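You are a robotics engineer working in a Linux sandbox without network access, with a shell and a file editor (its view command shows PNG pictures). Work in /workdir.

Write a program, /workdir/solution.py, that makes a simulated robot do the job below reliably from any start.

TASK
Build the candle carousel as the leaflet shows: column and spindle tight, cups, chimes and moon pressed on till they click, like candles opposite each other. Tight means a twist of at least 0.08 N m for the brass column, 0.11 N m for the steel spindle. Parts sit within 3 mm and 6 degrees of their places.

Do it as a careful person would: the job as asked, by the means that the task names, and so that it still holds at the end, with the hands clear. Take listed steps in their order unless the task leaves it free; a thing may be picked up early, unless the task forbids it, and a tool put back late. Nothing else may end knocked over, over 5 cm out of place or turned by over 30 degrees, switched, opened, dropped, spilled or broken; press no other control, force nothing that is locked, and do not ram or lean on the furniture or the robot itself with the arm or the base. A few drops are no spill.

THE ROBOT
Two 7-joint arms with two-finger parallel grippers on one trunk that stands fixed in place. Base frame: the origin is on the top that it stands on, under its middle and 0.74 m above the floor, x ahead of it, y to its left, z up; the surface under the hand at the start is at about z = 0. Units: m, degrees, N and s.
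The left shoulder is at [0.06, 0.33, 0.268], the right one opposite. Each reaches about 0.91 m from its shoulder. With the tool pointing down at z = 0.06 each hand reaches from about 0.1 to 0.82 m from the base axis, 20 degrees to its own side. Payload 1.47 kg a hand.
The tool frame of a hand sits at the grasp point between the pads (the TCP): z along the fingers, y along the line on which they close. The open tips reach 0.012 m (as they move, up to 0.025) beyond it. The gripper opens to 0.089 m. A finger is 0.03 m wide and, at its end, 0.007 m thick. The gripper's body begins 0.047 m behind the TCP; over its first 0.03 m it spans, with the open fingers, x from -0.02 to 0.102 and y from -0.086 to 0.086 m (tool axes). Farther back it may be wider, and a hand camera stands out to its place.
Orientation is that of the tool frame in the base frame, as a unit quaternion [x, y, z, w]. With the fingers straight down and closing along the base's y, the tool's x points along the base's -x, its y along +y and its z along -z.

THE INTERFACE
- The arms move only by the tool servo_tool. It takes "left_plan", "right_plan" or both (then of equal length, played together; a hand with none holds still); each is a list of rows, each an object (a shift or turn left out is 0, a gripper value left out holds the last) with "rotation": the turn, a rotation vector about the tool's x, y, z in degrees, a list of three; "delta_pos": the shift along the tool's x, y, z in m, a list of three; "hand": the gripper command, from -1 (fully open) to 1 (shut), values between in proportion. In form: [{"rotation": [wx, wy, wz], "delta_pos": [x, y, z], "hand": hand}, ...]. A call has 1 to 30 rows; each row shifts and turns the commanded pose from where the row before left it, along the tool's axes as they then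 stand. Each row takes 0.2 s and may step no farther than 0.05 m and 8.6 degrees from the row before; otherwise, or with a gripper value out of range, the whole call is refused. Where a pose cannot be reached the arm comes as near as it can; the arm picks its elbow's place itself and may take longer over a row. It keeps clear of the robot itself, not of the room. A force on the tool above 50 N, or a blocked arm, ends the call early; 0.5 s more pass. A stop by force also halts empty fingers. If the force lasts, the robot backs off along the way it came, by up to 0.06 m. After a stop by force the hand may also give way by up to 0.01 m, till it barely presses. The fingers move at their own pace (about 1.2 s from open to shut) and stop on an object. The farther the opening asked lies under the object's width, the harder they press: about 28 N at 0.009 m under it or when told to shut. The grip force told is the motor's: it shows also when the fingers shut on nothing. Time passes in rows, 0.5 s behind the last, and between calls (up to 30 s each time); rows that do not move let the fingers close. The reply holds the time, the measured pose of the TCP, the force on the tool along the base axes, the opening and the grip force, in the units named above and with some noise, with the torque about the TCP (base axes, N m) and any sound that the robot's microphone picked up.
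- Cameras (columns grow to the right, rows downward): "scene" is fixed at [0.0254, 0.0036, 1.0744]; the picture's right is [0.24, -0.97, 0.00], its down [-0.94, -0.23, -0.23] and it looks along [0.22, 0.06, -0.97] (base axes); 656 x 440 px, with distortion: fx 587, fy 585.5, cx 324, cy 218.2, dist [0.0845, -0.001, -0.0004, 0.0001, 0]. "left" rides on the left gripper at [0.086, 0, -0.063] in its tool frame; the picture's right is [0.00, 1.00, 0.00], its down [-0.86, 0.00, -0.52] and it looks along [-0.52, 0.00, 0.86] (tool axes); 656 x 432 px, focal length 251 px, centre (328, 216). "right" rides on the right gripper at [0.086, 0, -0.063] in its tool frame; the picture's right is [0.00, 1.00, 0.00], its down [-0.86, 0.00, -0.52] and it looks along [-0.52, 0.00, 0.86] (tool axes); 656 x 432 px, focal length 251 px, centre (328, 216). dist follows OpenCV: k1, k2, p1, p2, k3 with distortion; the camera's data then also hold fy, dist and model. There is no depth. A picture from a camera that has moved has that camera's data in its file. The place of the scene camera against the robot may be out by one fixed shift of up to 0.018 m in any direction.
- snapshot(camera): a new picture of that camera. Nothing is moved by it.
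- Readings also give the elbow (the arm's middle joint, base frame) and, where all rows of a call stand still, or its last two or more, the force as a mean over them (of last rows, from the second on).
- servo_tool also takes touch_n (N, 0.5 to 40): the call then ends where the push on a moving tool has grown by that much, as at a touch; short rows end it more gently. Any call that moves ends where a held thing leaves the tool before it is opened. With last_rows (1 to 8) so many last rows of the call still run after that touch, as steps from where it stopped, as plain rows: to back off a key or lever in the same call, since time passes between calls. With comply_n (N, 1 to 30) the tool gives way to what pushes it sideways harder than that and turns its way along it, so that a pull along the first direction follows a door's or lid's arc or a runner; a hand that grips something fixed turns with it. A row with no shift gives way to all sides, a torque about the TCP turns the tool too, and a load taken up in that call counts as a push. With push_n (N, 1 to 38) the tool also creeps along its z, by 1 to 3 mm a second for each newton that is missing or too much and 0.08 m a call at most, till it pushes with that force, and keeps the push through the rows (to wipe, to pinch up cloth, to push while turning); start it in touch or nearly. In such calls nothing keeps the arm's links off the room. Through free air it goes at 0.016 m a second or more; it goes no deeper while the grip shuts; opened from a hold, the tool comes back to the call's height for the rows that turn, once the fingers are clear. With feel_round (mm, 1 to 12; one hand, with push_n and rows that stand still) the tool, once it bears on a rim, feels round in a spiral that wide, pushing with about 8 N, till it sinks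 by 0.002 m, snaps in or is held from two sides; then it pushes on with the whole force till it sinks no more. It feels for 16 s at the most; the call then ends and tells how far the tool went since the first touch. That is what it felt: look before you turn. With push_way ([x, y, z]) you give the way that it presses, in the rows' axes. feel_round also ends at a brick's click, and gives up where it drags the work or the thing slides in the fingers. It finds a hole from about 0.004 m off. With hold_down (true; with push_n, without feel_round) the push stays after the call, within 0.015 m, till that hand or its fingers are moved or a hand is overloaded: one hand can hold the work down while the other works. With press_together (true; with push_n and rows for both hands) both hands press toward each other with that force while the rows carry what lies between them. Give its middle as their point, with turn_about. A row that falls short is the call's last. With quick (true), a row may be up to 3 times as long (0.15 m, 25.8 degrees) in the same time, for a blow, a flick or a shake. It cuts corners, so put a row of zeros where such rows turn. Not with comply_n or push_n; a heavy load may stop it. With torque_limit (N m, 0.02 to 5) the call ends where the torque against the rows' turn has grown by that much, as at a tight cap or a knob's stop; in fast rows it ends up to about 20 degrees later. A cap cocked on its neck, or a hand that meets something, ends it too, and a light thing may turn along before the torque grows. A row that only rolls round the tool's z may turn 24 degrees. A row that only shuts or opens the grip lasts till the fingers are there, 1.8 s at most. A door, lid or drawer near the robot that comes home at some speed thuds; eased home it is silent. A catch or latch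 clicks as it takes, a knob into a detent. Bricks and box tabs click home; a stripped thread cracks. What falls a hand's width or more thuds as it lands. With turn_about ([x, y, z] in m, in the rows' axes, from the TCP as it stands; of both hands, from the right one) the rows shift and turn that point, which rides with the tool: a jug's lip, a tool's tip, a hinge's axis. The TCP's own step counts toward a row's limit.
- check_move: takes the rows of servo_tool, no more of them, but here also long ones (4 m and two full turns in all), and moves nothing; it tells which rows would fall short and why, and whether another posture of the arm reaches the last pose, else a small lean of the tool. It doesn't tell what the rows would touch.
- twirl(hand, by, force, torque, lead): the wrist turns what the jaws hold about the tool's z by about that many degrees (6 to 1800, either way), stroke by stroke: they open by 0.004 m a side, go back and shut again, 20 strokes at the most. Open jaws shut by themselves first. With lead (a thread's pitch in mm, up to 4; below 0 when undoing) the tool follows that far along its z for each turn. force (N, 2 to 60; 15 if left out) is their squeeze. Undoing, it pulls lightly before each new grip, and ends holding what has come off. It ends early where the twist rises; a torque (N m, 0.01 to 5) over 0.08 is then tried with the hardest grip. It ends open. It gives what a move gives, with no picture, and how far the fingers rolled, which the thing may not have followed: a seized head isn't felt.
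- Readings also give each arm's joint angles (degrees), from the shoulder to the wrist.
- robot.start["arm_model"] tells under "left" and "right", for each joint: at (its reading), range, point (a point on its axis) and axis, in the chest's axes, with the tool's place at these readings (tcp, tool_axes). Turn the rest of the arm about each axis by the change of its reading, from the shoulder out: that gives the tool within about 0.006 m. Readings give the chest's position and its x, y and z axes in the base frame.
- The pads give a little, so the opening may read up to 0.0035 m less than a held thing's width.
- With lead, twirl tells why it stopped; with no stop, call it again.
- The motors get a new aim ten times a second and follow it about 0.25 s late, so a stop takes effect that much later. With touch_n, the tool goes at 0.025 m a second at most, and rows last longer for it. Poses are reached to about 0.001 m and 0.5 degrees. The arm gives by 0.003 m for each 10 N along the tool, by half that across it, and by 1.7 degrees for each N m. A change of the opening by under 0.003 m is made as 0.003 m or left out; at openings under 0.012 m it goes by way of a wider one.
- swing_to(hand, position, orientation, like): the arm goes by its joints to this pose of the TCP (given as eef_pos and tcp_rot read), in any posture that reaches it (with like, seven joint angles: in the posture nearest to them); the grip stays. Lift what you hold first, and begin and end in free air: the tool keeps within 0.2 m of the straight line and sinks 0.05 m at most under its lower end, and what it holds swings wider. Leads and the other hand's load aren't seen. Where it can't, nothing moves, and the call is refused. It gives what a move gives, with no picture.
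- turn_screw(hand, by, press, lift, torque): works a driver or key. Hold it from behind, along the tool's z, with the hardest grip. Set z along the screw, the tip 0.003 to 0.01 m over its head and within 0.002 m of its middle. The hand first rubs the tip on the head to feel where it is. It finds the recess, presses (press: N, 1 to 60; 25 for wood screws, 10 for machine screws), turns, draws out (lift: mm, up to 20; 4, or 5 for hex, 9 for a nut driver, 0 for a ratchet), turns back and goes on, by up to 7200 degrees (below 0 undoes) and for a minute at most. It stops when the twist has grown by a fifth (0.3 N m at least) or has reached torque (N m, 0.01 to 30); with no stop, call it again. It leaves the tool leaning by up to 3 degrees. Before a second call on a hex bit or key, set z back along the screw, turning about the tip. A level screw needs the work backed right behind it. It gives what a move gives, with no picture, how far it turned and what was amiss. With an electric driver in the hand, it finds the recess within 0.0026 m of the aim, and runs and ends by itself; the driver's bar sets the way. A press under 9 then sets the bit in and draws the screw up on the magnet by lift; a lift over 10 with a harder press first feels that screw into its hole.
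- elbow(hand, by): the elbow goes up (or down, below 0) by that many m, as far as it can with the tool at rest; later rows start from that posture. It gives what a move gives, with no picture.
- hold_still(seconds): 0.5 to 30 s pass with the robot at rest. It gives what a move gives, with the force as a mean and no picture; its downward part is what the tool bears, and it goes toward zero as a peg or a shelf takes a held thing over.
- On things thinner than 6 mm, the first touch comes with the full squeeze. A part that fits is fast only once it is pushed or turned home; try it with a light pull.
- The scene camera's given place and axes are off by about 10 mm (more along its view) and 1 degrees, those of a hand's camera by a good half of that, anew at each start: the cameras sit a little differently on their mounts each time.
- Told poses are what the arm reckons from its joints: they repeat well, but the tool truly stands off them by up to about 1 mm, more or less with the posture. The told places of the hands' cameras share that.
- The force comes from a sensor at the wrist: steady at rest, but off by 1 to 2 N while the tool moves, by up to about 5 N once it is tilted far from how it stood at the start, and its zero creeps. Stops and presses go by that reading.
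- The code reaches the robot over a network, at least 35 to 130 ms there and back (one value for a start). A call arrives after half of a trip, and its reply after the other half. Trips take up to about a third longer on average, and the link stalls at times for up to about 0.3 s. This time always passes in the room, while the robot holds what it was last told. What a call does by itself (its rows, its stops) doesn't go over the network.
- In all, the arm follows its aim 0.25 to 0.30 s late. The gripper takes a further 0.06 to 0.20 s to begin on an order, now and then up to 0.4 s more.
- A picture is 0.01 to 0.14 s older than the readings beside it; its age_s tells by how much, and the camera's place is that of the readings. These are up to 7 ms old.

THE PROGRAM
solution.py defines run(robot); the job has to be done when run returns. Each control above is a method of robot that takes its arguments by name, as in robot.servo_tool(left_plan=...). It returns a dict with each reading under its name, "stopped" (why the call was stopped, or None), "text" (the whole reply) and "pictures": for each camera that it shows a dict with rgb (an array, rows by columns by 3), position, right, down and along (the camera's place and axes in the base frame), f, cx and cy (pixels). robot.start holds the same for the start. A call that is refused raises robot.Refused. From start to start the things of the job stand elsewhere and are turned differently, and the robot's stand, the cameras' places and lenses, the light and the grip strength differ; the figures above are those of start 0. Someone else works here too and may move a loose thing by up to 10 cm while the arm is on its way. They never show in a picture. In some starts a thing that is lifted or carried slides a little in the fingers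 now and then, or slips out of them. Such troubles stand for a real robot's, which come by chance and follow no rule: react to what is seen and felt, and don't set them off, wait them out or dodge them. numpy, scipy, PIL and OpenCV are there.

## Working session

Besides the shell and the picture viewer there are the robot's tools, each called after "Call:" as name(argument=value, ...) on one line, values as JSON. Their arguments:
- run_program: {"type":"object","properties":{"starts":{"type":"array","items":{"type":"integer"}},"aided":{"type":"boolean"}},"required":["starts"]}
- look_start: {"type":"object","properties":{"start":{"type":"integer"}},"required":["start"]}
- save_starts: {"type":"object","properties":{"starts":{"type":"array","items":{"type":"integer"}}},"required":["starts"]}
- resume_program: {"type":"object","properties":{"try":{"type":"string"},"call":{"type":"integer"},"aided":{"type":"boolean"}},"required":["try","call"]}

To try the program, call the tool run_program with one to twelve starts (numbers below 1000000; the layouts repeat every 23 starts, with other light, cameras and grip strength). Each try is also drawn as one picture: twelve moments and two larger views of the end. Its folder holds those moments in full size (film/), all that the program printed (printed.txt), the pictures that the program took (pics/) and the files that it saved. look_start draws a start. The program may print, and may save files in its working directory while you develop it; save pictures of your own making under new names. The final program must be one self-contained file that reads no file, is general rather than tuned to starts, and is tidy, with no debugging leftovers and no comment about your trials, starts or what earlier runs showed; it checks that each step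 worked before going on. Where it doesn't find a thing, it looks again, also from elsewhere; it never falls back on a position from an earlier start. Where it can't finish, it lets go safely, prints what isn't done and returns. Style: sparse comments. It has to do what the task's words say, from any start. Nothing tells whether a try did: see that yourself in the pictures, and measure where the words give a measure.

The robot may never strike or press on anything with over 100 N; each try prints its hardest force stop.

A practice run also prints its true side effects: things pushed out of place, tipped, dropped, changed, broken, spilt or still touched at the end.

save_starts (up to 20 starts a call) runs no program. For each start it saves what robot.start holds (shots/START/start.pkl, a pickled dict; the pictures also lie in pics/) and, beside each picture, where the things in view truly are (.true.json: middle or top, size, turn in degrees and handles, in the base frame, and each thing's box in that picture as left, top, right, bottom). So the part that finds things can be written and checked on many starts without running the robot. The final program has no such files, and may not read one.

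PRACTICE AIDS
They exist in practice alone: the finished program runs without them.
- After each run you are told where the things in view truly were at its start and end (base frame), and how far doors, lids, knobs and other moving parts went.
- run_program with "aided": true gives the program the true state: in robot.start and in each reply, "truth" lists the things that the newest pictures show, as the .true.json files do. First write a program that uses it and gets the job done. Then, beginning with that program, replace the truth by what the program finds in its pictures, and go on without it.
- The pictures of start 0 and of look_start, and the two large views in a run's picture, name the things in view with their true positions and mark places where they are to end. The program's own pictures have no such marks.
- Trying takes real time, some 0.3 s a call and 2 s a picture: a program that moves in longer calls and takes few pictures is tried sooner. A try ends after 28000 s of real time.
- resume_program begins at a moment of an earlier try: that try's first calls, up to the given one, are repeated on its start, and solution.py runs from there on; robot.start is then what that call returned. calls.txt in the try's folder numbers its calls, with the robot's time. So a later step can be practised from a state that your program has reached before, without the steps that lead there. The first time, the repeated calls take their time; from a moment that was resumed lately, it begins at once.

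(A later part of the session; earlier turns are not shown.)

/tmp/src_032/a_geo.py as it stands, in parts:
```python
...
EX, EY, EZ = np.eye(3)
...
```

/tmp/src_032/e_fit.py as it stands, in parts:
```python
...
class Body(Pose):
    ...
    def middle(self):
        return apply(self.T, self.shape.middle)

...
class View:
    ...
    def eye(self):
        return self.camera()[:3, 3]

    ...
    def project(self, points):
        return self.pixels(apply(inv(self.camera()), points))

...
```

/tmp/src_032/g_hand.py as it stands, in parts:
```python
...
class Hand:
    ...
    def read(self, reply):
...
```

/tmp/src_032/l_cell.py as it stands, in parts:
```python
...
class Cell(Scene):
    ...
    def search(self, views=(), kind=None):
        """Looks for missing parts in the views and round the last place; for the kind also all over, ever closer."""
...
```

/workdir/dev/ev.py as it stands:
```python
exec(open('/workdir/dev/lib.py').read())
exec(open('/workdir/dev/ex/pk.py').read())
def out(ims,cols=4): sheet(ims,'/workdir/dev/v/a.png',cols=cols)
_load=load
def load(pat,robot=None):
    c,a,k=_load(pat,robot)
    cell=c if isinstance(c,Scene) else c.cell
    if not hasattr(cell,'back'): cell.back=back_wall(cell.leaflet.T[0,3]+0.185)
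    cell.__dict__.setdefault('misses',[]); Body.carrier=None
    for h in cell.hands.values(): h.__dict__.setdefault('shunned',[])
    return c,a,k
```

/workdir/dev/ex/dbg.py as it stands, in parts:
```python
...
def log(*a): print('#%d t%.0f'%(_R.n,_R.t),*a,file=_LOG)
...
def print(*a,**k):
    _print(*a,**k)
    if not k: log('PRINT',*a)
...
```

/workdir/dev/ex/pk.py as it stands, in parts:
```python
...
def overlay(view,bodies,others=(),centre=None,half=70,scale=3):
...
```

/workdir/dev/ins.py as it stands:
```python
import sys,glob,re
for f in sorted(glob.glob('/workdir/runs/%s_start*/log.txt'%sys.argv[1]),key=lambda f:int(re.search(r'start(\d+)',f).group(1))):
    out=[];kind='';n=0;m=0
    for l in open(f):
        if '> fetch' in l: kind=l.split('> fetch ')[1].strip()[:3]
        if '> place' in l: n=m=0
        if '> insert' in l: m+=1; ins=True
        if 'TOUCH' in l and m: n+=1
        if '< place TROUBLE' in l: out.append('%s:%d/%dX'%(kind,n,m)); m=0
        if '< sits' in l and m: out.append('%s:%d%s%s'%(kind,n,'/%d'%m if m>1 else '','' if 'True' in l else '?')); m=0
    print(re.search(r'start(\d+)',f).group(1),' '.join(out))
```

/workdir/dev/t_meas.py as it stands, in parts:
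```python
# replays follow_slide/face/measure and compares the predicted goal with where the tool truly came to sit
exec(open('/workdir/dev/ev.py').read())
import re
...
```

Call:
run_program(starts=[24,52,54,23,26,27,28,34,35,36,37,40], aided=true)

```text
start 24: the program ran to its end; ended at 1601 s after 1073 calls; force stops 0; side effects: none; picture: runs/032_start24/film.png
truly, at the start (base frame, m): carousel base middle [0.294, 0.037, 0.013], turned 124.0 degrees; white spell candle middle [0.319, 0.36, 0.054], turned -88.0 degrees; purple spell candle middle [0.389, 0.363, 0.054], turned -88.0 degrees; white spell candle middle [0.459, 0.365, 0.054], turned -88.0 degrees; bell bar middle [0.16, -0.207, 0.01], turned -54.0 degrees; rotor hub middle [0.425, -0.169, 0.035], turned -96.0 degrees; rotor vane middle [0.196, -0.359, 0.014], turned -49.0 degrees; rotor vane middle [0.302, -0.323, 0.02], turned -90.0 degrees; rotor vane middle [0.36, -0.323, 0.02], turned -90.0 degrees; rotor vane middle [0.465, -0.387, 0.01], turned 167.0 degrees; rotor vane middle [0.477, -0.229, 0.018], turned 180.0 degrees; candle cup middle [0.321, 0.285, 0.032], turned -88.0 degrees; candle cup middle [0.391, 0.288, 0.032], turned -88.0 degrees; candle cup middle [0.461, 0.29, 0.032], turned -88.0 degrees; brass column middle [0.429, 0.209, 0.058], turned -88.0 degrees; steel spindle middle [0.319, 0.205, 0.044], turned -88.0 degrees
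truly, at the end (base frame, m): carousel base middle [0.294, 0.037, 0.013], turned 124.0 degrees; purple spell candle middle [0.351, 0.026, 0.077], turned -23.0 degrees; white spell candle middle [0.282, -0.019, 0.077], turned -155.0 degrees; purple spell candle middle [0.237, 0.049, 0.077], turned 167.0 degrees; white spell candle middle [0.305, 0.094, 0.077], turned 170.0 degrees; bell bar middle [0.294, 0.038, 0.099], turned -56.0 degrees; rotor hub middle [0.294, 0.038, 0.175], turned -70.0 degrees; rotor vane middle [0.346, 0.023, 0.175], turned -16.0 degrees; rotor vane middle [0.244, 0.019, 0.18], turned -160.0 degrees; rotor vane middle [0.296, -0.016, 0.178], turned -88.0 degrees; rotor vane middle [0.324, 0.082, 0.176], turned 56.0 degrees; rotor vane middle [0.261, 0.079, 0.178], turned 128.0 degrees; candle cup middle [0.305, 0.094, 0.028], turned 28.0 degrees; candle cup middle [0.282, -0.019, 0.028], turned 176.0 degrees; candle cup middle [0.237, 0.049, 0.028], turned -179.0 degrees; candle cup middle [0.351, 0.026, 0.028], turned 6.0 degrees
Trouble: the bar isn't where it was.
Trouble: the vane has to be laid down anew.
The carousel is built.
end: unfitted 0 calls 1063 t 1601 wall 2692 cpu 160

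start 52: the program ran to its end; ended at 1758 s after 1108 calls; force stops 0; side effects: none; picture: runs/032_start52/film.png
truly, at the start (base frame, m): carousel base middle [0.336, 0.032, 0.013], turned 53.0 degrees; purple spell candle middle [0.248, 0.372, 0.054], turned -90.0 degrees; white spell candle middle [0.318, 0.371, 0.054], turned -90.0 degrees; purple spell candle middle [0.388, 0.371, 0.054], turned -90.0 degrees; white spell candle middle [0.458, 0.37, 0.054], turned -90.0 degrees; bell bar middle [0.25, -0.199, 0.028], turned -90.0 degrees; rotor hub middle [0.447, -0.123, 0.027], turned -130.0 degrees; rotor vane middle [0.101, -0.246, 0.01], turned -15.0 degrees; rotor vane middle [0.246, -0.352, 0.018], turned 108.0 degrees; rotor vane middle [0.36, -0.323, 0.02], turned -90.0 degrees; rotor vane middle [0.418, -0.323, 0.02], turned -90.0 degrees; rotor vane middle [0.476, -0.323, 0.02], turned -90.0 degrees; candle cup middle [0.247, 0.297, 0.032], turned -90.0 degrees; candle cup middle [0.317, 0.296, 0.032], turned -90.0 degrees; candle cup middle [0.387, 0.296, 0.032], turned -90.0 degrees; candle cup middle [0.457, 0.295, 0.032], turned -90.0 degrees
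truly, at the end (base frame, m): carousel base middle [0.336, 0.032, 0.013], turned 53.0 degrees; purple spell candle middle [0.279, 0.023, 0.077], turned -6.0 degrees; white spell candle middle [0.327, 0.089, 0.077], turned -12.0 degrees; purple spell candle middle [0.394, 0.04, 0.077], turned -153.0 degrees; white spell candle middle [0.345, -0.026, 0.077], turned -142.0 degrees; bell bar middle [0.336, 0.032, 0.099], turned -37.0 degrees; rotor hub middle [0.336, 0.032, 0.175], turned -128.0 degrees; rotor vane middle [0.35, -0.02, 0.177], turned -74.0 degrees; rotor vane middle [0.354, 0.082, 0.178], turned 70.0 degrees; rotor vane middle [0.294, 0.065, 0.177], turned 142.0 degrees; rotor vane middle [0.389, 0.03, 0.178], turned -2.0 degrees; rotor vane middle [0.291, 0.002, 0.176], turned -146.0 degrees; candle cup middle [0.393, 0.04, 0.028], turned 43.0 degrees; candle cup middle [0.328, 0.089, 0.028], turned 32.0 degrees; candle cup middle [0.279, 0.023, 0.028], turned -153.0 degrees; candle cup middle [0.344, -0.026, 0.028], turned -90.0 degrees
Trouble: the fingers closed to 14 mm, not on the moon.
The carousel is built.
end: unfitted 0 calls 1096 t 1758 wall 2910 cpu 211

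start 54: the program ran to its end; ended at 1666 s after 1054 calls; force stops 0; side effects: none; picture: runs/032_start54/film.png
truly, at the start (base frame, m): carousel base middle [0.288, -0.128, 0.013], turned 89.0 degrees; white spell candle middle [0.325, 0.266, 0.054], turned -90.0 degrees; purple spell candle middle [0.395, 0.266, 0.054], turned -90.0 degrees; white spell candle middle [0.465, 0.266, 0.054], turned -90.0 degrees; bell bar middle [0.217, -0.325, 0.028], turned -115.0 degrees; rotor hub middle [0.389, -0.263, 0.035], turned 54.0 degrees; rotor vane middle [0.244, -0.423, 0.02], turned -90.0 degrees; rotor vane middle [0.119, -0.431, 0.01], turned -173.0 degrees; rotor vane middle [0.36, -0.423, 0.02], turned -90.0 degrees; rotor vane middle [0.418, -0.423, 0.02], turned -90.0 degrees; rotor vane middle [0.476, -0.423, 0.02], turned -90.0 degrees; candle cup middle [0.325, 0.191, 0.032], turned -90.0 degrees; candle cup middle [0.395, 0.191, 0.032], turned -90.0 degrees; candle cup middle [0.465, 0.191, 0.032], turned -90.0 degrees; brass column middle [0.43, 0.111, 0.058], turned -90.0 degrees; steel spindle middle [0.32, 0.111, 0.044], turned -90.0 degrees
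truly, at the end (base frame, m): carousel base middle [0.288, -0.128, 0.013], turned 89.0 degrees; purple spell candle middle [0.248, -0.087, 0.077], turned 166.0 degrees; white spell candle middle [0.246, -0.168, 0.077], turned -157.0 degrees; purple spell candle middle [0.328, -0.17, 0.077], turned -126.0 degrees; white spell candle middle [0.33, -0.089, 0.077], turned -6.0 degrees; bell bar middle [0.288, -0.128, 0.099], turned -90.0 degrees; rotor hub middle [0.288, -0.129, 0.175], turned 69.0 degrees; rotor vane middle [0.285, -0.182, 0.176], turned -93.0 degrees; rotor vane middle [0.321, -0.087, 0.179], turned 52.0 degrees; rotor vane middle [0.236, -0.143, 0.177], turned -165.0 degrees; rotor vane middle [0.258, -0.084, 0.179], turned 123.0 degrees; rotor vane middle [0.338, -0.147, 0.177], turned -20.0 degrees; candle cup middle [0.328, -0.17, 0.028], turned -148.0 degrees; candle cup middle [0.246, -0.168, 0.028], turned -146.0 degrees; candle cup middle [0.248, -0.086, 0.028], turned 178.0 degrees; candle cup middle [0.33, -0.088, 0.028], turned 2.0 degrees
Trouble: the vane has to be laid down anew.
The carousel is built.
end: unfitted 0 calls 1044 t 1666 wall 2769 cpu 148

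start 23: the program ran to its end; ended at 1651 s after 1087 calls; force stops 0; side effects: none; picture: runs/032_start23/film.png
truly, at the start (base frame, m): carousel base middle [0.259, 0.071, 0.013], turned -34.0 degrees; white spell candle middle [0.275, 0.416, 0.054], turned -90.0 degrees; purple spell candle middle [0.345, 0.416, 0.054], turned -90.0 degrees; white spell candle middle [0.415, 0.416, 0.054], turned -90.0 degrees; bell bar middle [0.172, -0.118, 0.028], turned 103.0 degrees; rotor hub middle [0.359, -0.094, 0.035], turned -27.0 degrees; rotor vane middle [0.252, -0.273, 0.02], turned -90.0 degrees; rotor vane middle [0.31, -0.273, 0.02], turned -90.0 degrees; rotor vane middle [0.368, -0.273, 0.02], turned -90.0 degrees; rotor vane middle [0.468, -0.306, 0.01], turned -113.0 degrees; candle cup middle [0.275, 0.341, 0.032], turned -90.0 degrees; candle cup middle [0.345, 0.341, 0.032], turned -90.0 degrees; candle cup middle [0.415, 0.341, 0.032], turned -90.0 degrees; brass column middle [0.38, 0.261, 0.058], turned -90.0 degrees; steel spindle middle [0.27, 0.261, 0.044], turned -90.0 degrees; copper chime middle [0.265, -0.119, 0.032], turned -90.0 degrees
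truly, at the end (base frame, m): carousel base middle [0.259, 0.071, 0.013], turned -34.0 degrees; purple spell candle middle [0.248, 0.128, 0.077], turned 18.0 degrees; white spell candle middle [0.316, 0.082, 0.077], turned 12.0 degrees; purple spell candle middle [0.27, 0.013, 0.077], turned -176.0 degrees; white spell candle middle [0.202, 0.059, 0.077], turned -176.0 degrees; bell bar middle [0.259, 0.071, 0.099], turned 56.0 degrees; rotor hub middle [0.259, 0.071, 0.175], turned -8.0 degrees; rotor vane middle [0.251, 0.018, 0.178], turned -98.0 degrees; rotor vane middle [0.296, 0.109, 0.177], turned 46.0 degrees; rotor vane middle [0.207, 0.062, 0.179], turned -170.0 degrees; rotor vane middle [0.307, 0.047, 0.176], turned -26.0 degrees; rotor vane middle [0.235, 0.118, 0.178], turned 118.0 degrees; candle cup middle [0.316, 0.082, 0.028], turned -71.0 degrees; candle cup middle [0.27, 0.014, 0.028], turned -67.0 degrees; candle cup middle [0.202, 0.059, 0.028], turned 125.0 degrees; candle cup middle [0.247, 0.128, 0.028], turned -36.0 degrees
Trouble: the vane has to be laid down anew.
The carousel is built.
end: unfitted 0 calls 1062 t 1651 wall 2806 cpu 167

start 26: the program ran to its end; ended at 1641 s after 1054 calls; force stops 0; side effects: none; picture: runs/032_start26/film.png
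truly, at the start (base frame, m): carousel base middle [0.333, 0.035, 0.013], turned 100.0 degrees; purple spell candle middle [0.255, 0.366, 0.054], turned -90.0 degrees; white spell candle middle [0.325, 0.366, 0.054], turned -90.0 degrees; purple spell candle middle [0.395, 0.366, 0.054], turned -90.0 degrees; white spell candle middle [0.465, 0.366, 0.054], turned -90.0 degrees; bell bar middle [0.172, -0.204, 0.019], turned 149.0 degrees; rotor hub middle [0.416, -0.167, 0.035], turned 170.0 degrees; rotor vane middle [0.171, -0.332, 0.01], turned -139.0 degrees; rotor vane middle [0.3, -0.31, 0.02], turned -90.0 degrees; rotor vane middle [0.358, -0.309, 0.02], turned -90.0 degrees; rotor vane middle [0.416, -0.308, 0.02], turned -89.0 degrees; rotor vane middle [0.498, -0.319, 0.014], turned 127.0 degrees; candle cup middle [0.255, 0.291, 0.032], turned -90.0 degrees; candle cup middle [0.325, 0.291, 0.032], turned -90.0 degrees; candle cup middle [0.395, 0.291, 0.032], turned -90.0 degrees; candle cup middle [0.465, 0.291, 0.032], turned -90.0 degrees
truly, at the end (base frame, m): carousel base middle [0.333, 0.036, 0.013], turned 100.0 degrees; purple spell candle middle [0.366, 0.083, 0.077], turned 9.0 degrees; white spell candle middle [0.285, 0.069, 0.077], turned -122.0 degrees; purple spell candle middle [0.299, -0.012, 0.077], turned 173.0 degrees; white spell candle middle [0.38, 0.002, 0.077], turned -16.0 degrees; bell bar middle [0.333, 0.036, 0.099], turned -170.0 degrees; rotor hub middle [0.333, 0.036, 0.175], turned -169.0 degrees; rotor vane middle [0.28, 0.042, 0.18], turned 173.0 degrees; rotor vane middle [0.38, 0.061, 0.175], turned 29.0 degrees; rotor vane middle [0.31, -0.012, 0.178], turned -115.0 degrees; rotor vane middle [0.372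, -0.001, 0.176], turned -43.0 degrees; rotor vane middle [0.324, 0.088, 0.178], turned 101.0 degrees; candle cup middle [0.38, 0.002, 0.028], turned -46.0 degrees; candle cup middle [0.285, 0.069, 0.028], turned -20.0 degrees; candle cup middle [0.366, 0.083, 0.028], turned -10.0 degrees; candle cup middle [0.299, -0.012, 0.028], turned -17.0 degrees
Trouble: the vane has to be laid down anew.
The carousel is built.
end: unfitted 0 calls 1045 t 1641 wall 2823 cpu 196

start 27: the program ran to its end; ended at 1657 s after 1060 calls; force stops 0; side effects: none; picture: runs/032_start27/film.png
truly, at the start (base frame, m): carousel base middle [0.295, 0.047, 0.013], turned 4.0 degrees; purple spell candle middle [0.205, 0.416, 0.054], turned -90.0 degrees; white spell candle middle [0.275, 0.416, 0.054], turned -90.0 degrees; purple spell candle middle [0.345, 0.416, 0.054], turned -90.0 degrees; white spell candle middle [0.415, 0.416, 0.054], turned -90.0 degrees; bell bar middle [0.135, -0.083, 0.02], turned -42.0 degrees; rotor hub middle [0.355, -0.134, 0.035], turned -90.0 degrees; rotor vane middle [0.018, -0.204, 0.01], turned 161.0 degrees; rotor vane middle [0.252, -0.273, 0.02], turned -90.0 degrees; rotor vane middle [0.31, -0.273, 0.02], turned -90.0 degrees; rotor vane middle [0.368, -0.273, 0.02], turned -90.0 degrees; rotor vane middle [0.455, -0.267, 0.014], turned -144.0 degrees; candle cup middle [0.205, 0.341, 0.032], turned -90.0 degrees; candle cup middle [0.275, 0.341, 0.032], turned -90.0 degrees; candle cup middle [0.345, 0.341, 0.032], turned -90.0 degrees; candle cup middle [0.415, 0.341, 0.032], turned -90.0 degrees
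truly, at the end (base frame, m): carousel base middle [0.295, 0.047, 0.013], turned 4.0 degrees; purple spell candle middle [0.333, 0.09, 0.077], turned 126.0 degrees; white spell candle middle [0.251, 0.086, 0.077], turned -103.0 degrees; purple spell candle middle [0.257, 0.003, 0.077], turned 165.0 degrees; white spell candle middle [0.338, 0.009, 0.077], turned 24.0 degrees; bell bar middle [0.295, 0.047, 0.099], turned -177.0 degrees; rotor hub middle [0.295, 0.047, 0.175], turned -91.0 degrees; rotor vane middle [0.339, 0.078, 0.177], turned 35.0 degrees; rotor vane middle [0.279, 0.098, 0.178], turned 107.0 degrees; rotor vane middle [0.242, 0.048, 0.178], turned 179.0 degrees; rotor vane middle [0.338, 0.015, 0.177], turned -37.0 degrees; rotor vane middle [0.278, -0.003, 0.178], turned -109.0 degrees; candle cup middle [0.256, 0.004, 0.028], turned 161.0 degrees; candle cup middle [0.333, 0.091, 0.028], turned -24.0 degrees; candle cup middle [0.251, 0.085, 0.028], turned 84.0 degrees; candle cup middle [0.338, 0.009, 0.028], turned 154.0 degrees
Trouble: the fingers closed to 0 mm, not on the cup.
Trouble: the moon slipped out of the fingers.
Trouble: the right hand was stopped: stopped (right hand): the held thing left the tool; the commanded pose is now the measured one.
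The carousel is built.
end: unfitted 0 calls 1051 t 1657 wall 2857 cpu 213

start 28: the program ran to its end; ended at 1604 s after 1035 calls; force stops 0; side effects: none; picture: runs/032_start28/film.png
truly, at the start (base frame, m): carousel base middle [0.351, -0.058, 0.013], turned -169.0 degrees; purple spell candle middle [0.255, 0.266, 0.054], turned -90.0 degrees; white spell candle middle [0.325, 0.266, 0.054], turned -90.0 degrees; purple spell candle middle [0.395, 0.266, 0.054], turned -90.0 degrees; white spell candle middle [0.465, 0.266, 0.054], turned -90.0 degrees; bell bar middle [0.196, -0.278, 0.009], turned 86.0 degrees; rotor hub middle [0.411, -0.341, 0.035], turned 169.0 degrees; rotor vane middle [0.094, -0.447, 0.01], turned -65.0 degrees; rotor vane middle [0.302, -0.423, 0.02], turned -90.0 degrees; rotor vane middle [0.36, -0.423, 0.02], turned -90.0 degrees; rotor vane middle [0.418, -0.423, 0.02], turned -90.0 degrees; rotor vane middle [0.437, -0.241, 0.014], turned -159.0 degrees; candle cup middle [0.255, 0.191, 0.032], turned -90.0 degrees; candle cup middle [0.325, 0.191, 0.032], turned -90.0 degrees; candle cup middle [0.395, 0.191, 0.032], turned -90.0 degrees; candle cup middle [0.465, 0.191, 0.032], turned -90.0 degrees
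truly, at the end (base frame, m): carousel base middle [0.35, -0.058, 0.013], turned -169.0 degrees; purple spell candle middle [0.383, -0.01, 0.077], turned -27.0 degrees; white spell candle middle [0.399, -0.09, 0.077], turned -154.0 degrees; purple spell candle middle [0.318, -0.106, 0.077], turned 167.0 degrees; white spell candle middle [0.302, -0.026, 0.077], turned -59.0 degrees; bell bar middle [0.35, -0.058, 0.099], turned 12.0 degrees; rotor hub middle [0.35, -0.058, 0.175], turned 179.0 degrees; rotor vane middle [0.352, -0.005, 0.179], turned 89.0 degrees; rotor vane middle [0.381, -0.102, 0.176], turned -55.0 degrees; rotor vane middle [0.3, -0.041, 0.178], turned 161.0 degrees; rotor vane middle [0.402, -0.043, 0.178], turned 17.0 degrees; rotor vane middle [0.318, -0.101, 0.176], turned -127.0 degrees; candle cup middle [0.302, -0.026, 0.028], turned -18.0 degrees; candle cup middle [0.399, -0.09, 0.028], turned -45.0 degrees; candle cup middle [0.382, -0.009, 0.028], turned -121.0 degrees; candle cup middle [0.318, -0.106, 0.028], turned -12.0 degrees
Trouble: the bar isn't in the hand as it was.
The carousel is built.
end: unfitted 0 calls 1033 t 1604 wall 2638 cpu 147

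start 34: the program ran to its end; ended at 1536 s after 1026 calls; force stops 0; side effects: none; picture: runs/032_start34/film.png
truly, at the start (base frame, m): carousel base middle [0.334, 0.048, 0.013], turned -5.0 degrees; purple spell candle middle [0.255, 0.366, 0.054], turned -90.0 degrees; white spell candle middle [0.325, 0.366, 0.054], turned -90.0 degrees; purple spell candle middle [0.395, 0.366, 0.054], turned -90.0 degrees; white spell candle middle [0.465, 0.366, 0.054], turned -90.0 degrees; bell bar middle [0.176, -0.206, 0.01], turned -111.0 degrees; rotor hub middle [0.455, -0.164, 0.035], turned -38.0 degrees; rotor vane middle [0.238, -0.365, 0.018], turned 43.0 degrees; rotor vane middle [0.302, -0.323, 0.02], turned -90.0 degrees; rotor vane middle [0.36, -0.323, 0.02], turned -90.0 degrees; rotor vane middle [0.418, -0.323, 0.02], turned -90.0 degrees; rotor vane middle [0.483, -0.283, 0.018], turned 140.0 degrees; candle cup middle [0.255, 0.291, 0.032], turned -90.0 degrees; candle cup middle [0.325, 0.291, 0.032], turned -90.0 degrees; candle cup middle [0.395, 0.291, 0.032], turned -90.0 degrees; candle cup middle [0.465, 0.291, 0.032], turned -90.0 degrees
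truly, at the end (base frame, m): carousel base middle [0.333, 0.048, 0.013], turned -5.0 degrees; purple spell candle middle [0.289, 0.011, 0.077], turned -169.0 degrees; white spell candle middle [0.37, 0.003, 0.077], turned -162.0 degrees; purple spell candle middle [0.378, 0.085, 0.077], turned 2.0 degrees; white spell candle middle [0.296, 0.092, 0.077], turned -130.0 degrees; bell bar middle [0.333, 0.048, 0.099], turned 175.0 degrees; rotor hub middle [0.333, 0.048, 0.175], turned -17.0 degrees; rotor vane middle [0.376, 0.08, 0.177], turned 37.0 degrees; rotor vane middle [0.316, 0.098, 0.178], turned 109.0 degrees; rotor vane middle [0.377, 0.017, 0.176], turned -35.0 degrees; rotor vane middle [0.28, 0.047, 0.178], turned -179.0 degrees; rotor vane middle [0.318, -0.003, 0.177], turned -107.0 degrees; candle cup middle [0.378, 0.085, 0.028], turned 72.0 degrees; candle cup middle [0.296, 0.092, 0.028], turned 13.0 degrees; candle cup middle [0.37, 0.003, 0.028], turned -169.0 degrees; candle cup middle [0.289, 0.011, 0.028], turned -33.0 degrees
Trouble: the chime isn't where it was.
The carousel is built.
end: unfitted 0 calls 1020 t 1536 wall 2599 cpu 147

start 35: the program ran to its end; ended at 1658 s after 1040 calls; force stops 0; side effects: none; picture: runs/032_start35/film.png
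truly, at the start (base frame, m): carousel base middle [0.322, -0.081, 0.013], turned 179.0 degrees; purple spell candle middle [0.251, 0.256, 0.054], turned -90.0 degrees; white spell candle middle [0.321, 0.256, 0.054], turned -90.0 degrees; purple spell candle middle [0.391, 0.256, 0.054], turned -90.0 degrees; white spell candle middle [0.461, 0.256, 0.054], turned -90.0 degrees; bell bar middle [0.162, -0.281, 0.01], turned -78.0 degrees; rotor hub middle [0.389, -0.243, 0.035], turned -140.0 degrees; rotor vane middle [0.17, -0.47, 0.01], turned 56.0 degrees; rotor vane middle [0.302, -0.423, 0.02], turned -90.0 degrees; rotor vane middle [0.36, -0.423, 0.02], turned -90.0 degrees; rotor vane middle [0.418, -0.423, 0.02], turned -90.0 degrees; rotor vane middle [0.494, -0.344, 0.014], turned 139.0 degrees; candle cup middle [0.251, 0.181, 0.032], turned -90.0 degrees; candle cup middle [0.321, 0.181, 0.032], turned -90.0 degrees; candle cup middle [0.391, 0.181, 0.032], turned -90.0 degrees; candle cup middle [0.461, 0.181, 0.032], turned -90.0 degrees
truly, at the end (base frame, m): carousel base middle [0.322, -0.081, 0.013], turned 179.0 degrees; purple spell candle middle [0.282, -0.04, 0.077], turned 153.0 degrees; white spell candle middle [0.281, -0.122, 0.077], turned 165.0 degrees; purple spell candle middle [0.362, -0.123, 0.077], turned -48.0 degrees; white spell candle middle [0.364, -0.041, 0.077], turned -115.0 degrees; bell bar middle [0.322, -0.081, 0.099], turned 90.0 degrees; rotor hub middle [0.322, -0.081, 0.175], turned -140.0 degrees; rotor vane middle [0.35, -0.035, 0.175], turned 58.0 degrees; rotor vane middle [0.326, -0.134, 0.18], turned -86.0 degrees; rotor vane middle [0.273, -0.101, 0.179], turned -157.0 degrees; rotor vane middle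 [0.374, -0.093, 0.177], turned -14.0 degrees; rotor vane middle [0.288, -0.04, 0.176], turned 131.0 degrees; candle cup middle [0.282, -0.039, 0.028], turned 21.0 degrees; candle cup middle [0.363, -0.123, 0.028], turned -152.0 degrees; candle cup middle [0.364, -0.041, 0.028], turned -2.0 degrees; candle cup middle [0.281, -0.121, 0.028], turned -142.0 degrees
Trouble: the chime isn't where it was.
The carousel is built.
end: unfitted 0 calls 1038 t 1658 wall 2794 cpu 168

start 36: the program ran to its end; ended at 2022 s after 1260 calls; force stops 0; side effects: none; picture: runs/032_start36/film.png
truly, at the start (base frame, m): carousel base middle [0.351, -0.123, 0.013], turned 6.0 degrees; purple spell candle middle [0.255, 0.216, 0.054], turned -90.0 degrees; white spell candle middle [0.325, 0.216, 0.054], turned -90.0 degrees; purple spell candle middle [0.395, 0.216, 0.054], turned -90.0 degrees; white spell candle middle [0.465, 0.216, 0.054], turned -90.0 degrees; bell bar middle [0.179, -0.369, 0.009], turned 81.0 degrees; rotor hub middle [0.493, -0.474, 0.035], turned 93.0 degrees; rotor vane middle [0.244, -0.473, 0.02], turned -90.0 degrees; rotor vane middle [0.36, -0.473, 0.02], turned -90.0 degrees; rotor vane middle [0.418, -0.473, 0.02], turned -90.0 degrees; rotor vane middle [0.503, -0.405, 0.014], turned 173.0 degrees; candle cup middle [0.255, 0.141, 0.032], turned -90.0 degrees; candle cup middle [0.325, 0.141, 0.032], turned -90.0 degrees; candle cup middle [0.395, 0.141, 0.032], turned -90.0 degrees; candle cup middle [0.465, 0.141, 0.032], turned -90.0 degrees; brass column middle [0.43, 0.061, 0.058], turned -90.0 degrees
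truly, at the end (base frame, m): carousel base middle [0.351, -0.123, 0.013], turned 6.0 degrees; purple spell candle middle [0.306, -0.087, 0.077], turned 165.0 degrees; white spell candle middle [0.315, -0.168, 0.077], turned -164.0 degrees; purple spell candle middle [0.397, -0.159, 0.077], turned -45.0 degrees; white spell candle middle [0.387, -0.078, 0.077], turned -5.0 degrees; bell bar middle [0.351, -0.123, 0.099], turned -83.0 degrees; rotor hub middle [0.351, -0.123, 0.175], turned 125.0 degrees; rotor vane middle [0.334, -0.173, 0.177], turned -109.0 degrees; rotor vane middle [0.395, -0.092, 0.178], turned 35.0 degrees; rotor vane middle [0.335, -0.072, 0.178], turned 107.0 degrees; rotor vane middle [0.298, -0.122, 0.178], turned 179.0 degrees; rotor vane middle [0.394, -0.155, 0.177], turned -37.0 degrees; candle cup middle [0.315, -0.168, 0.028], turned 149.0 degrees; candle cup middle [0.396, -0.159, 0.028], turned 8.0 degrees; candle cup middle [0.306, -0.086, 0.028], turned -174.0 degrees; brass column middle [0.351, -0.123, 0.064], turned -92.0 degrees
Trouble: the fingers closed to 8 mm, not on the bar.
Trouble: the chime slipped out of the fingers.
Trouble: the cup slipped out of the fingers.
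The carousel is built.
end: unfitted 0 calls 1240 t 2022 wall 3373 cpu 237

start 37: the program ran to its end; ended at 1641 s after 1077 calls; force stops 0; side effects: none; picture: runs/032_start37/film.png
truly, at the start (base frame, m): carousel base middle [0.368, -0.093, 0.013], turned -36.0 degrees; purple spell candle middle [0.247, 0.276, 0.054], turned -88.0 degrees; white spell candle middle [0.317, 0.278, 0.054], turned -88.0 degrees; purple spell candle middle [0.387, 0.28, 0.054], turned -88.0 degrees; white spell candle middle [0.457, 0.282, 0.054], turned -88.0 degrees; bell bar middle [0.197, -0.236, 0.01], turned 76.0 degrees; rotor hub middle [0.471, -0.323, 0.035], turned 71.0 degrees; rotor vane middle [0.302, -0.423, 0.02], turned -90.0 degrees; rotor vane middle [0.36, -0.423, 0.02], turned -90.0 degrees; rotor vane middle [0.418, -0.423, 0.02], turned -90.0 degrees; rotor vane middle [0.476, -0.423, 0.02], turned -90.0 degrees; candle cup middle [0.25, 0.201, 0.032], turned -88.0 degrees; candle cup middle [0.32, 0.203, 0.032], turned -88.0 degrees; candle cup middle [0.389, 0.205, 0.032], turned -88.0 degrees; candle cup middle [0.459, 0.207, 0.032], turned -88.0 degrees; brass column middle [0.427, 0.126, 0.058], turned -88.0 degrees
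truly, at the end (base frame, m): carousel base middle [0.368, -0.092, 0.013], turned -36.0 degrees; purple spell candle middle [0.377, -0.15, 0.077], turned -13.0 degrees; white spell candle middle [0.426, -0.084, 0.077], turned -126.0 degrees; purple spell candle middle [0.359, -0.035, 0.077], turned 170.0 degrees; white spell candle middle [0.311, -0.101, 0.077], turned 171.0 degrees; bell bar middle [0.368, -0.092, 0.099], turned 54.0 degrees; rotor hub middle [0.369, -0.092, 0.175], turned 62.0 degrees; rotor vane middle [0.407, -0.055, 0.175], turned 44.0 degrees; rotor vane middle [0.359, -0.145, 0.179], turned -100.0 degrees; rotor vane middle [0.345, -0.044, 0.178], turned 116.0 degrees; rotor vane middle [0.316, -0.1, 0.18], turned -172.0 degrees; rotor vane middle [0.416, -0.117, 0.176], turned -28.0 degrees; candle cup middle [0.311, -0.101, 0.028], turned 165.0 degrees; candle cup middle [0.426, -0.084, 0.028], turned -1.0 degrees; candle cup middle [0.377, -0.15, 0.028], turned -31.0 degrees; candle cup middle [0.359, -0.035, 0.028], turned 23.0 degrees
Trouble: the moon has to be laid down anew.
The carousel is built.
end: unfitted 0 calls 1072 t 1641 wall 2656 cpu 137

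start 40: the program ran to its end; ended at 1767 s after 1084 calls; force stops 0; side effects: none; picture: runs/032_start40/film.png
truly, at the start (base frame, m): carousel base middle [0.362, -0.086, 0.013], turned -86.0 degrees; purple spell candle middle [0.255, 0.266, 0.054], turned -90.0 degrees; white spell candle middle [0.325, 0.266, 0.054], turned -90.0 degrees; purple spell candle middle [0.395, 0.266, 0.054], turned -90.0 degrees; white spell candle middle [0.465, 0.266, 0.054], turned -90.0 degrees; bell bar middle [0.173, -0.276, 0.01], turned 58.0 degrees; rotor hub middle [0.47, -0.222, 0.027], turned 14.0 degrees; rotor vane middle [0.233, -0.393, 0.014], turned 16.0 degrees; rotor vane middle [0.487, -0.345, 0.014], turned -174.0 degrees; rotor vane middle [0.418, -0.423, 0.02], turned -90.0 degrees; rotor vane middle [0.476, -0.423, 0.02], turned -90.0 degrees; candle cup middle [0.255, 0.191, 0.032], turned -90.0 degrees; candle cup middle [0.325, 0.191, 0.032], turned -90.0 degrees; candle cup middle [0.395, 0.191, 0.032], turned -90.0 degrees; candle cup middle [0.465, 0.191, 0.032], turned -90.0 degrees; brass column middle [0.43, 0.111, 0.058], turned -90.0 degrees
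truly, at the end (base frame, m): carousel base middle [0.362, -0.086, 0.013], turned -86.0 degrees; purple spell candle middle [0.4, -0.042, 0.077], turned -30.0 degrees; white spell candle middle [0.406, -0.124, 0.077], turned 179.0 degrees; purple spell candle middle [0.324, -0.129, 0.077], turned 176.0 degrees; white spell candle middle [0.319, -0.047, 0.077], turned -144.0 degrees; bell bar middle [0.362, -0.085, 0.099], turned 4.0 degrees; rotor hub middle [0.362, -0.086, 0.175], turned 8.0 degrees; rotor vane middle [0.387, -0.039, 0.177], turned 62.0 degrees; rotor vane middle [0.325, -0.048, 0.18], turned 134.0 degrees; rotor vane middle [0.37, -0.139, 0.176], turned -82.0 degrees; rotor vane middle [0.415, -0.095, 0.175], turned -10.0 degrees; rotor vane middle [0.315, -0.11, 0.179], turned -154.0 degrees; candle cup middle [0.318, -0.047, 0.028], turned 25.0 degrees; candle cup middle [0.4, -0.042, 0.028], turned 127.0 degrees; candle cup middle [0.324, -0.129, 0.028], turned -49.0 degrees; candle cup middle [0.406, -0.124, 0.028], turned -48.0 degrees
Trouble: the cup slipped out of the fingers.
The carousel is built.
end: unfitted 0 calls 1079 t 1766 wall 2890 cpu 175
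```

```bash
cd /workdir
ls runs/032_start27 runs/032_start27/film; ls runs/032_start27/pics | tail -4; python3 dev/ins.py 032 | tail -15
```

```text
runs/032_start27:
calls.txt
ev
film
film.png
log.txt
pics
printed.txt
raw
solution.py

runs/032_start27/film:
00_0s.png
01_39s.png
02_118s.png
03_174s.png
04_276s.png
05_387s.png
06_598s.png
07_818s.png
08_1009s.png
09_1178s.png
10_1450s.png
11_1657s.png
991_right.json
991_right.png
996_left.json
996_left.png
23 col:1 bar:1 spi:1 chi:1 chi:1 cup:1 cup:1 cup:1 cup:1 pur:1 pur:1? whi:1 whi:1 hub:1 van:1 van:1 van:1 van:1 van:1 moo:1
24 col:1 bar:4/2 spi:1 chi:1 chi:2 cup:1 cup:1 cup:1 cup:1 pur:1 pur:1 whi:1 whi:1 hub:1 van:1 van:1 van:1 van:1 van:1 moo:1
26 col:1 bar:1 spi:1 chi:1 chi:1 cup:1 cup:1 cup:1 cup:1 pur:1 pur:3 whi:2 whi:1 hub:1 van:1 van:1/2 van:1 van:1 van:1 moo:1
27 col:1 bar:1 spi:1 chi:1 chi:1 cup:1 cup:1 cup:1 cup:1 pur:1 pur:1? whi:1 whi:1 hub:1 van:1 van:1 van:2 van:1 van:1 moo:1
28 col:1 bar:1 spi:1 chi:1 chi:1 cup:1 cup:1 cup:1 cup:1 pur:1 pur:1 whi:1 whi:1 hub:1 van:1 van:1 van:1 van:1 van:3 moo:1
34 col:1 bar:1 spi:1 chi:1 chi:1 cup:1 cup:1 cup:1 cup:1 pur:1 pur:1 whi:1 whi:1 hub:1 van:1 van:1 van:1 van:4/2 van:1 moo:1
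35 col:1 bar:1 spi:1 chi:1 chi:1 cup:1 cup:1 cup:1 cup:1 pur:1 pur:1 whi:1 whi:1 hub:1 van:1 van:1? van:1 van:3 van:1 moo:1
36 col:1 bar:1 spi:1 chi:1 chi:1 cup:1 cup:1 cup:1 cup:1 pur:1 pur:1 whi:1 whi:1 hub:1 van:4/2 van:1 van:1 van:4/2 van:1 moo:1
37 col:1 bar:3 spi:2 chi:1 chi:1 cup:1 cup:1 cup:1 cup:1 pur:1 pur:1 whi:1 whi:1 hub:1 van:1 van:4/2 van:1 van:1 van:7/3 moo:1
40 col:1 bar:1 spi:1 chi:1 chi:1 cup:1 cup:1 cup:1 cup:1 pur:1 pur:1 whi:1 whi:1 hub:1 van:1/2 van:1 van:2 van:4/2 van:1 moo:1
52 col:1 bar:1 spi:1 chi:1 chi:1 cup:1 cup:1 cup:1 cup:1 pur:1 pur:1 whi:1 whi:1 hub:1 van:5/2 van:1 van:1 van:1 van:1 moo:1
54 col:1 bar:1 spi:1 chi:1 chi:1 cup:1 cup:1 cup:1 cup:1 pur:1 pur:1 whi:1 whi:1 hub:1 van:1 van:2 van:1 van:1 van:1 moo:1
```

View /workdir/runs/032_start27/film.png

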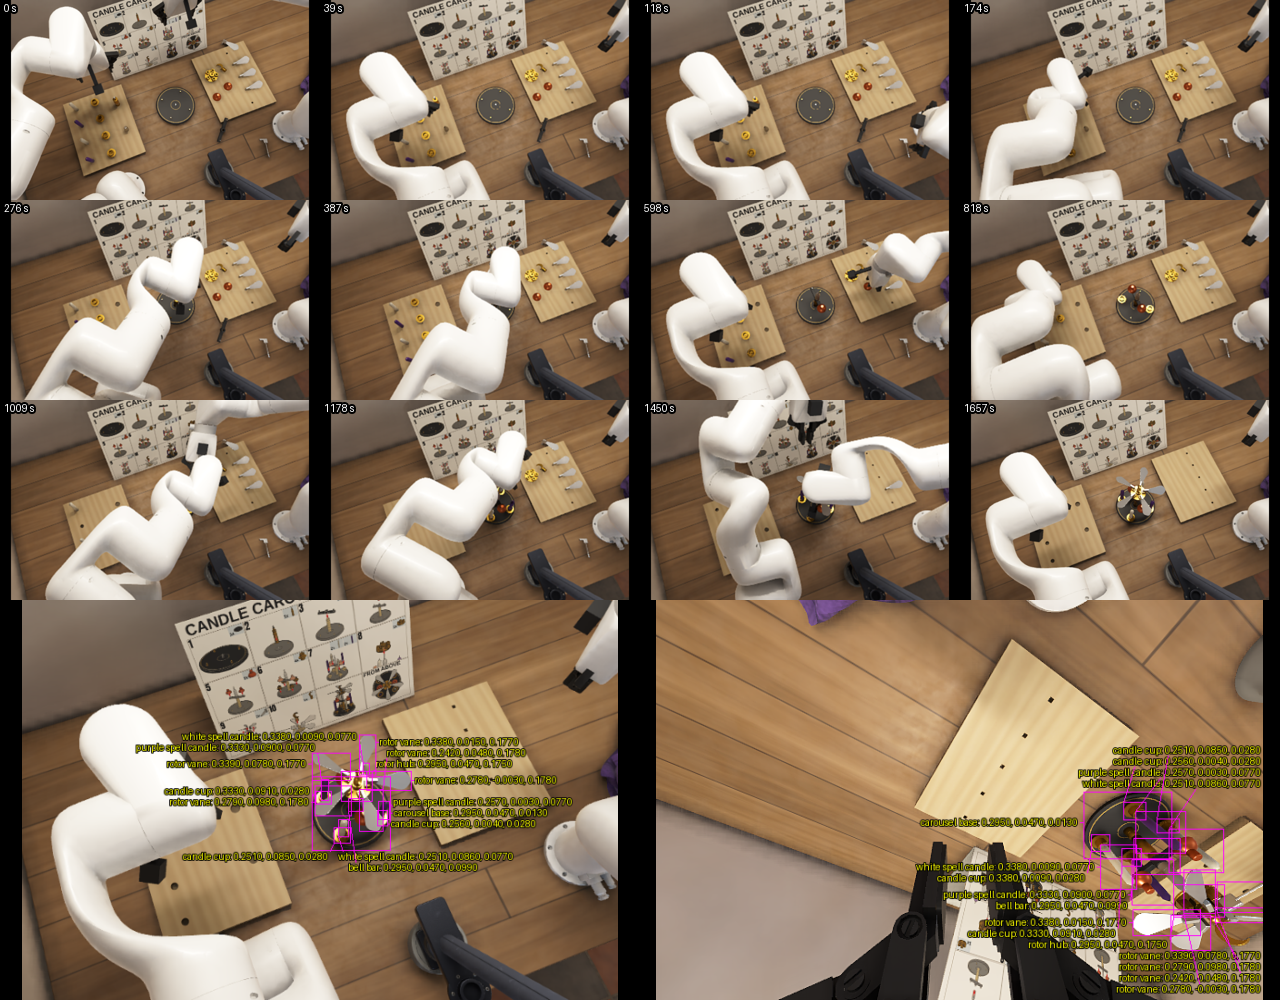

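```bash
cd /workdir && cat > dev/fin.py <<'E'
exec(open('/workdir/dev/ev.py').read())
ims=[]
for d in sorted(glob.glob('/workdir/runs/%s_start*'%sys.argv[1])):
    try:
        c,a,k=load(sorted(glob.glob(d+'/ev/*_check_carousel.pkl'))[-1])
        v=min(a[0],key=lambda v:v.eye()[2])
        im=overlay(v,[],centre=v.project(c.base.middle()+0.095*EZ),half=80,scale=2).copy()
        cv2.putText(im,d.split('start')[1],(4,20),0,0.7,(0,255,255),2); ims.append(im)
    except Exception as e: print(d,repr(e))
out(ims,4)
E
python3 dev/fin.py 032
```

```text
(no output)
```

View /workdir/dev/v/a.png

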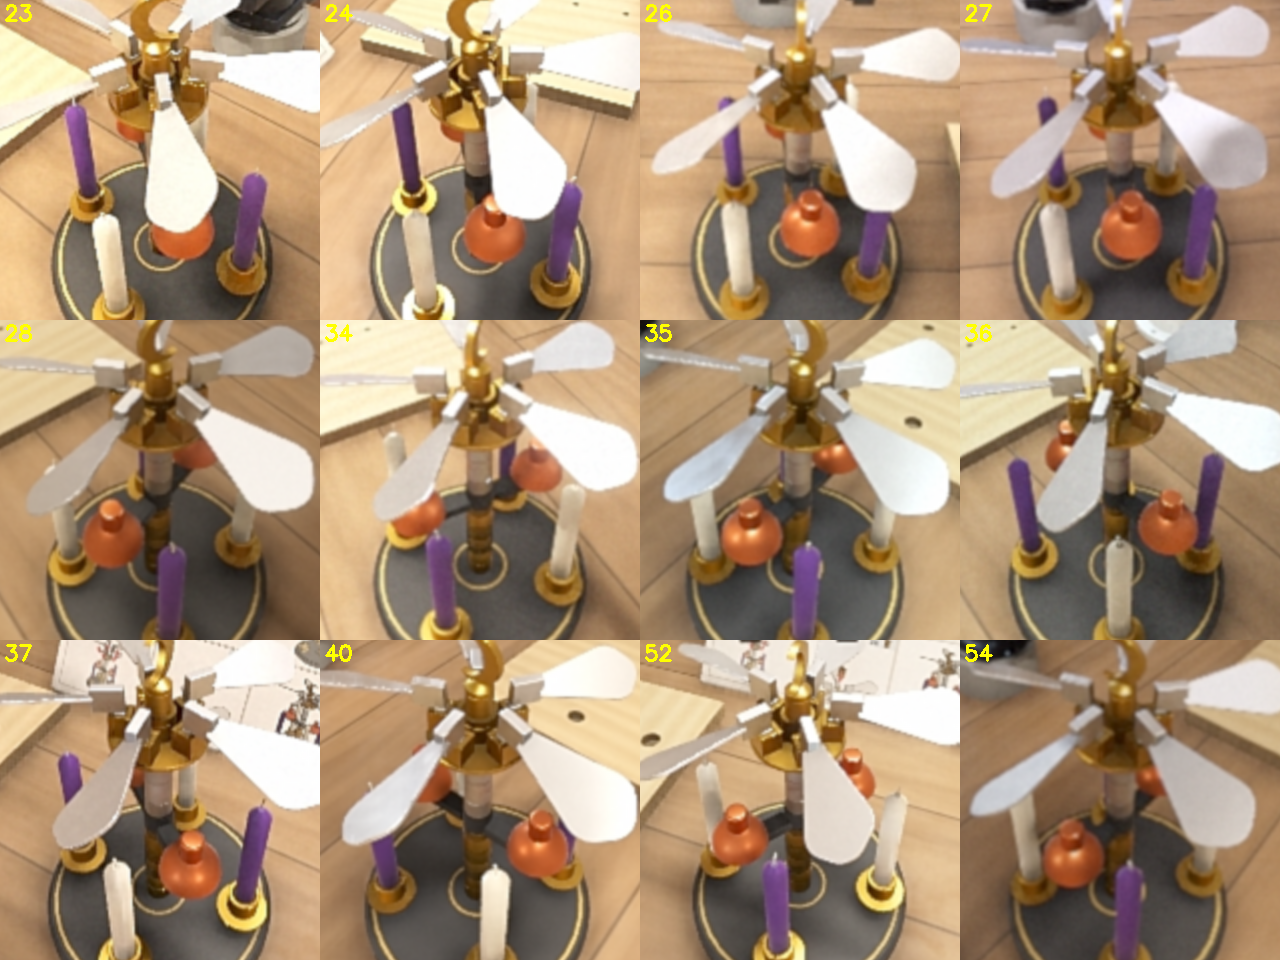

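```bash
cd /workdir && cat > dev/chk.py <<'E'
import sys,glob,re
for d in sorted(glob.glob('/workdir/runs/%s_start*'%sys.argv[1])):
    L=open(d+'/log.txt').read().split('\n'); kind=None; clicks=[]; tw={}; scr=None; fmax=0; other=[]
    for l in L:
        m=re.search(r'> fetch (\w+)',l)
        if m: kind=m.group(1); scr=None
        m=re.search(r'> screw \w+ (\w+)',l)
        if m: scr=m.group(1)
        if '> sits' in l: scr=None
        m=re.search(r'Mz ([-\d.]+)',l)
        if m and scr: tw[scr]=max(tw.get(scr,0),float(m.group(1)))
        m=re.search(r'heard[^|]*',l) if 'keys' not in l else None
        if m:
            (clicks if re.search('click|snap',m.group(0)) else other).append(kind[:3] if re.search('click|snap',m.group(0)) else kind+':'+m.group(0)[:30])
        m=re.search(r'F \[([^\]]*)\]',l)
        if m: fmax=max(fmax,sum(float(x)**2 for x in m.group(1).split())**.5)
    print(d.split('start')[1],' '.join(clicks),tw,'Fmax %.0f'%fmax,other)
E
python3 dev/chk.py 032; grep -n -B12 -A14 'moon slipped' runs/032_start27/log.txt | cut -c1-190 | sed -n 1,60p
```

```text
23 chi chi cup cup cup cup moo {'column': 0.22, 'spindle': 0.18} Fmax 23 []
24 chi chi cup cup cup cup moo {'column': 0.15, 'spindle': 0.17} Fmax 29 []
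26 chi chi cup cup cup cup moo {'column': 0.17, 'spindle': 0.22} Fmax 34 []
27 chi chi cup cup cup cup moo {'column': 0.17, 'spindle': 0.2} Fmax 34 []
28 chi chi cup cup cup cup moo {'column': 0.18, 'spindle': 0.16} Fmax 31 []
34 chi chi cup cup cup cup moo {'column': 0.21, 'spindle': 0.18} Fmax 30 []
35 chi chi cup cup cup cup moo {'column': 0.19, 'spindle': 0.17} Fmax 35 []
36 chi chi cup cup cup cup moo {'column': 0.17, 'spindle': 0.23} Fmax 28 ['chime:heard: thud ']
37 chi chi cup cup cup cup moo {'column': 0.19, 'spindle': 0.2} Fmax 35 []
40 chi chi cup cup cup cup moo {'column': 0.18, 'spindle': 0.22} Fmax 27 []
52 chi chi cup cup cup cup moo {'column': 0.18, 'spindle': 0.21} Fmax 31 []
54 chi chi cup cup cup cup moo {'column': 0.18, 'spindle': 0.16} Fmax 30 []
1445-#971 t1531 > pick right moon
1446-#972 t1532   . servo r [ 200.  -680.   299.7] F [ 0.5  0.4 -1.6] Mz 0.00 o 24.0 
1447-#973 t1534   . swing r [ 344.4 -198.   106.5] F [ 0.7  0.3 -1.5] Mz 0.00 o 24.0 q [-34 -43  63 159  51  51 147] off 1
1448-#974 t1535   . servo r [ 344.  -197.8   78.1] F [ 0.8  0.7 -1.3] Mz 0.00 o 24.0 
1449-#975 t1535   . snap right
1450-#975 t1535 > approach right moon
1451-#976 t1536   . servo r [ 345.2 -198.1   73.1] F [ 0.9  0.4 -1.3] Mz 0.00 o 24.0 
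1452-#977 t1538   . servo r [ 346.8 -196.9   47.9] F [ 0.8  0.5 -1.3] Mz 0.00 o 24.0 
1453-#978 t1539   . servo r [ 346.8 -197.9   47.9] F [ 0.7  0.5 -1.3] Mz 0.00 o 14.1 
1454-#978 t1539 > lift right
1455-#979 t1542   . servo r [ 347.1 -197.8   65.3] F [ 0.6  0.3 -1.9] Mz 0.00 o 14.1 
1456-#980 t1543   . servo r [ 346.6 -198.   106.8] F [ 0.6  0.3 -1.5] Mz 0.00 o 0.0  !! stopped in row 2 (right hand): the held thing left the tool; =
1457:#980 t1543 < pick TROUBLE the moon slipped out of the fingers
1458:#980 t1543 < fetch TROUBLE the moon slipped out of the fingers
1459:#980 t1543 PRINT Trouble: the moon slipped out of the fingers.
1460-#980 t1543 > recover
1461-#981 t1544   . swing r [ 346.5 -198.   106.7] F [ 0.8  0.4 -1.3] Mz 0.00 o 0.0 q [-34 -42  63 158  50  51 148] off 55 !! stopped (right hand): the held thing left the tool; =
1462-#981 t1544 < recover TROUBLE the right hand was stopped: stopped (right hand): the held thing left the tool; the commanded pose is now the measured one
1463-#981 t1544 PRINT Trouble: the right hand was stopped: stopped (right hand): the held thing left the tool; the commanded pose is now the measured one.
1464-#981 t1544 > recover
1465-#982 t1546   . swing r [ 299.9 -320.   300. ] F [ 0.7  0.5 -1.4] Mz -0.01 o 0.0 q [-12 -49  10 144   7  85 143] off 2
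1466-#982 t1546 > search
1467-#983 t1548   . swing r [ 370.2 -181.   215.8] F [ 0.5  0.4 -1.7] Mz 0.01 o 0.0 q [ 26 -24   0 142   0  62  96] off 0
1468-#984 t1548   . snap right
1469-#985 t1552   . swing r [ 385.6 -133.   207.8] F [-0.3  0.6 -1.3] Mz 0.02 o 0.0 q [ 41  -3  -3 123 -13  77 -34] off 1
1470-#986 t1552   . snap right
1471-#987 t1553   . swing r [ 385.4 -133.2  278.3] F [-0.2  0.7 -1. ] Mz 0.02 o 0.0 q [ 41  -6  -2 114 -12  88 -36] off 1
1472-#988 t1555   . swing r [ 273.7 -131.6  177.2] F [1.2 0.4 0.4] Mz -0.09 o 0.0 q [ 60 -30  10 159 -40  63 -60] off 1
1473-#989 t1555   . snap right
```

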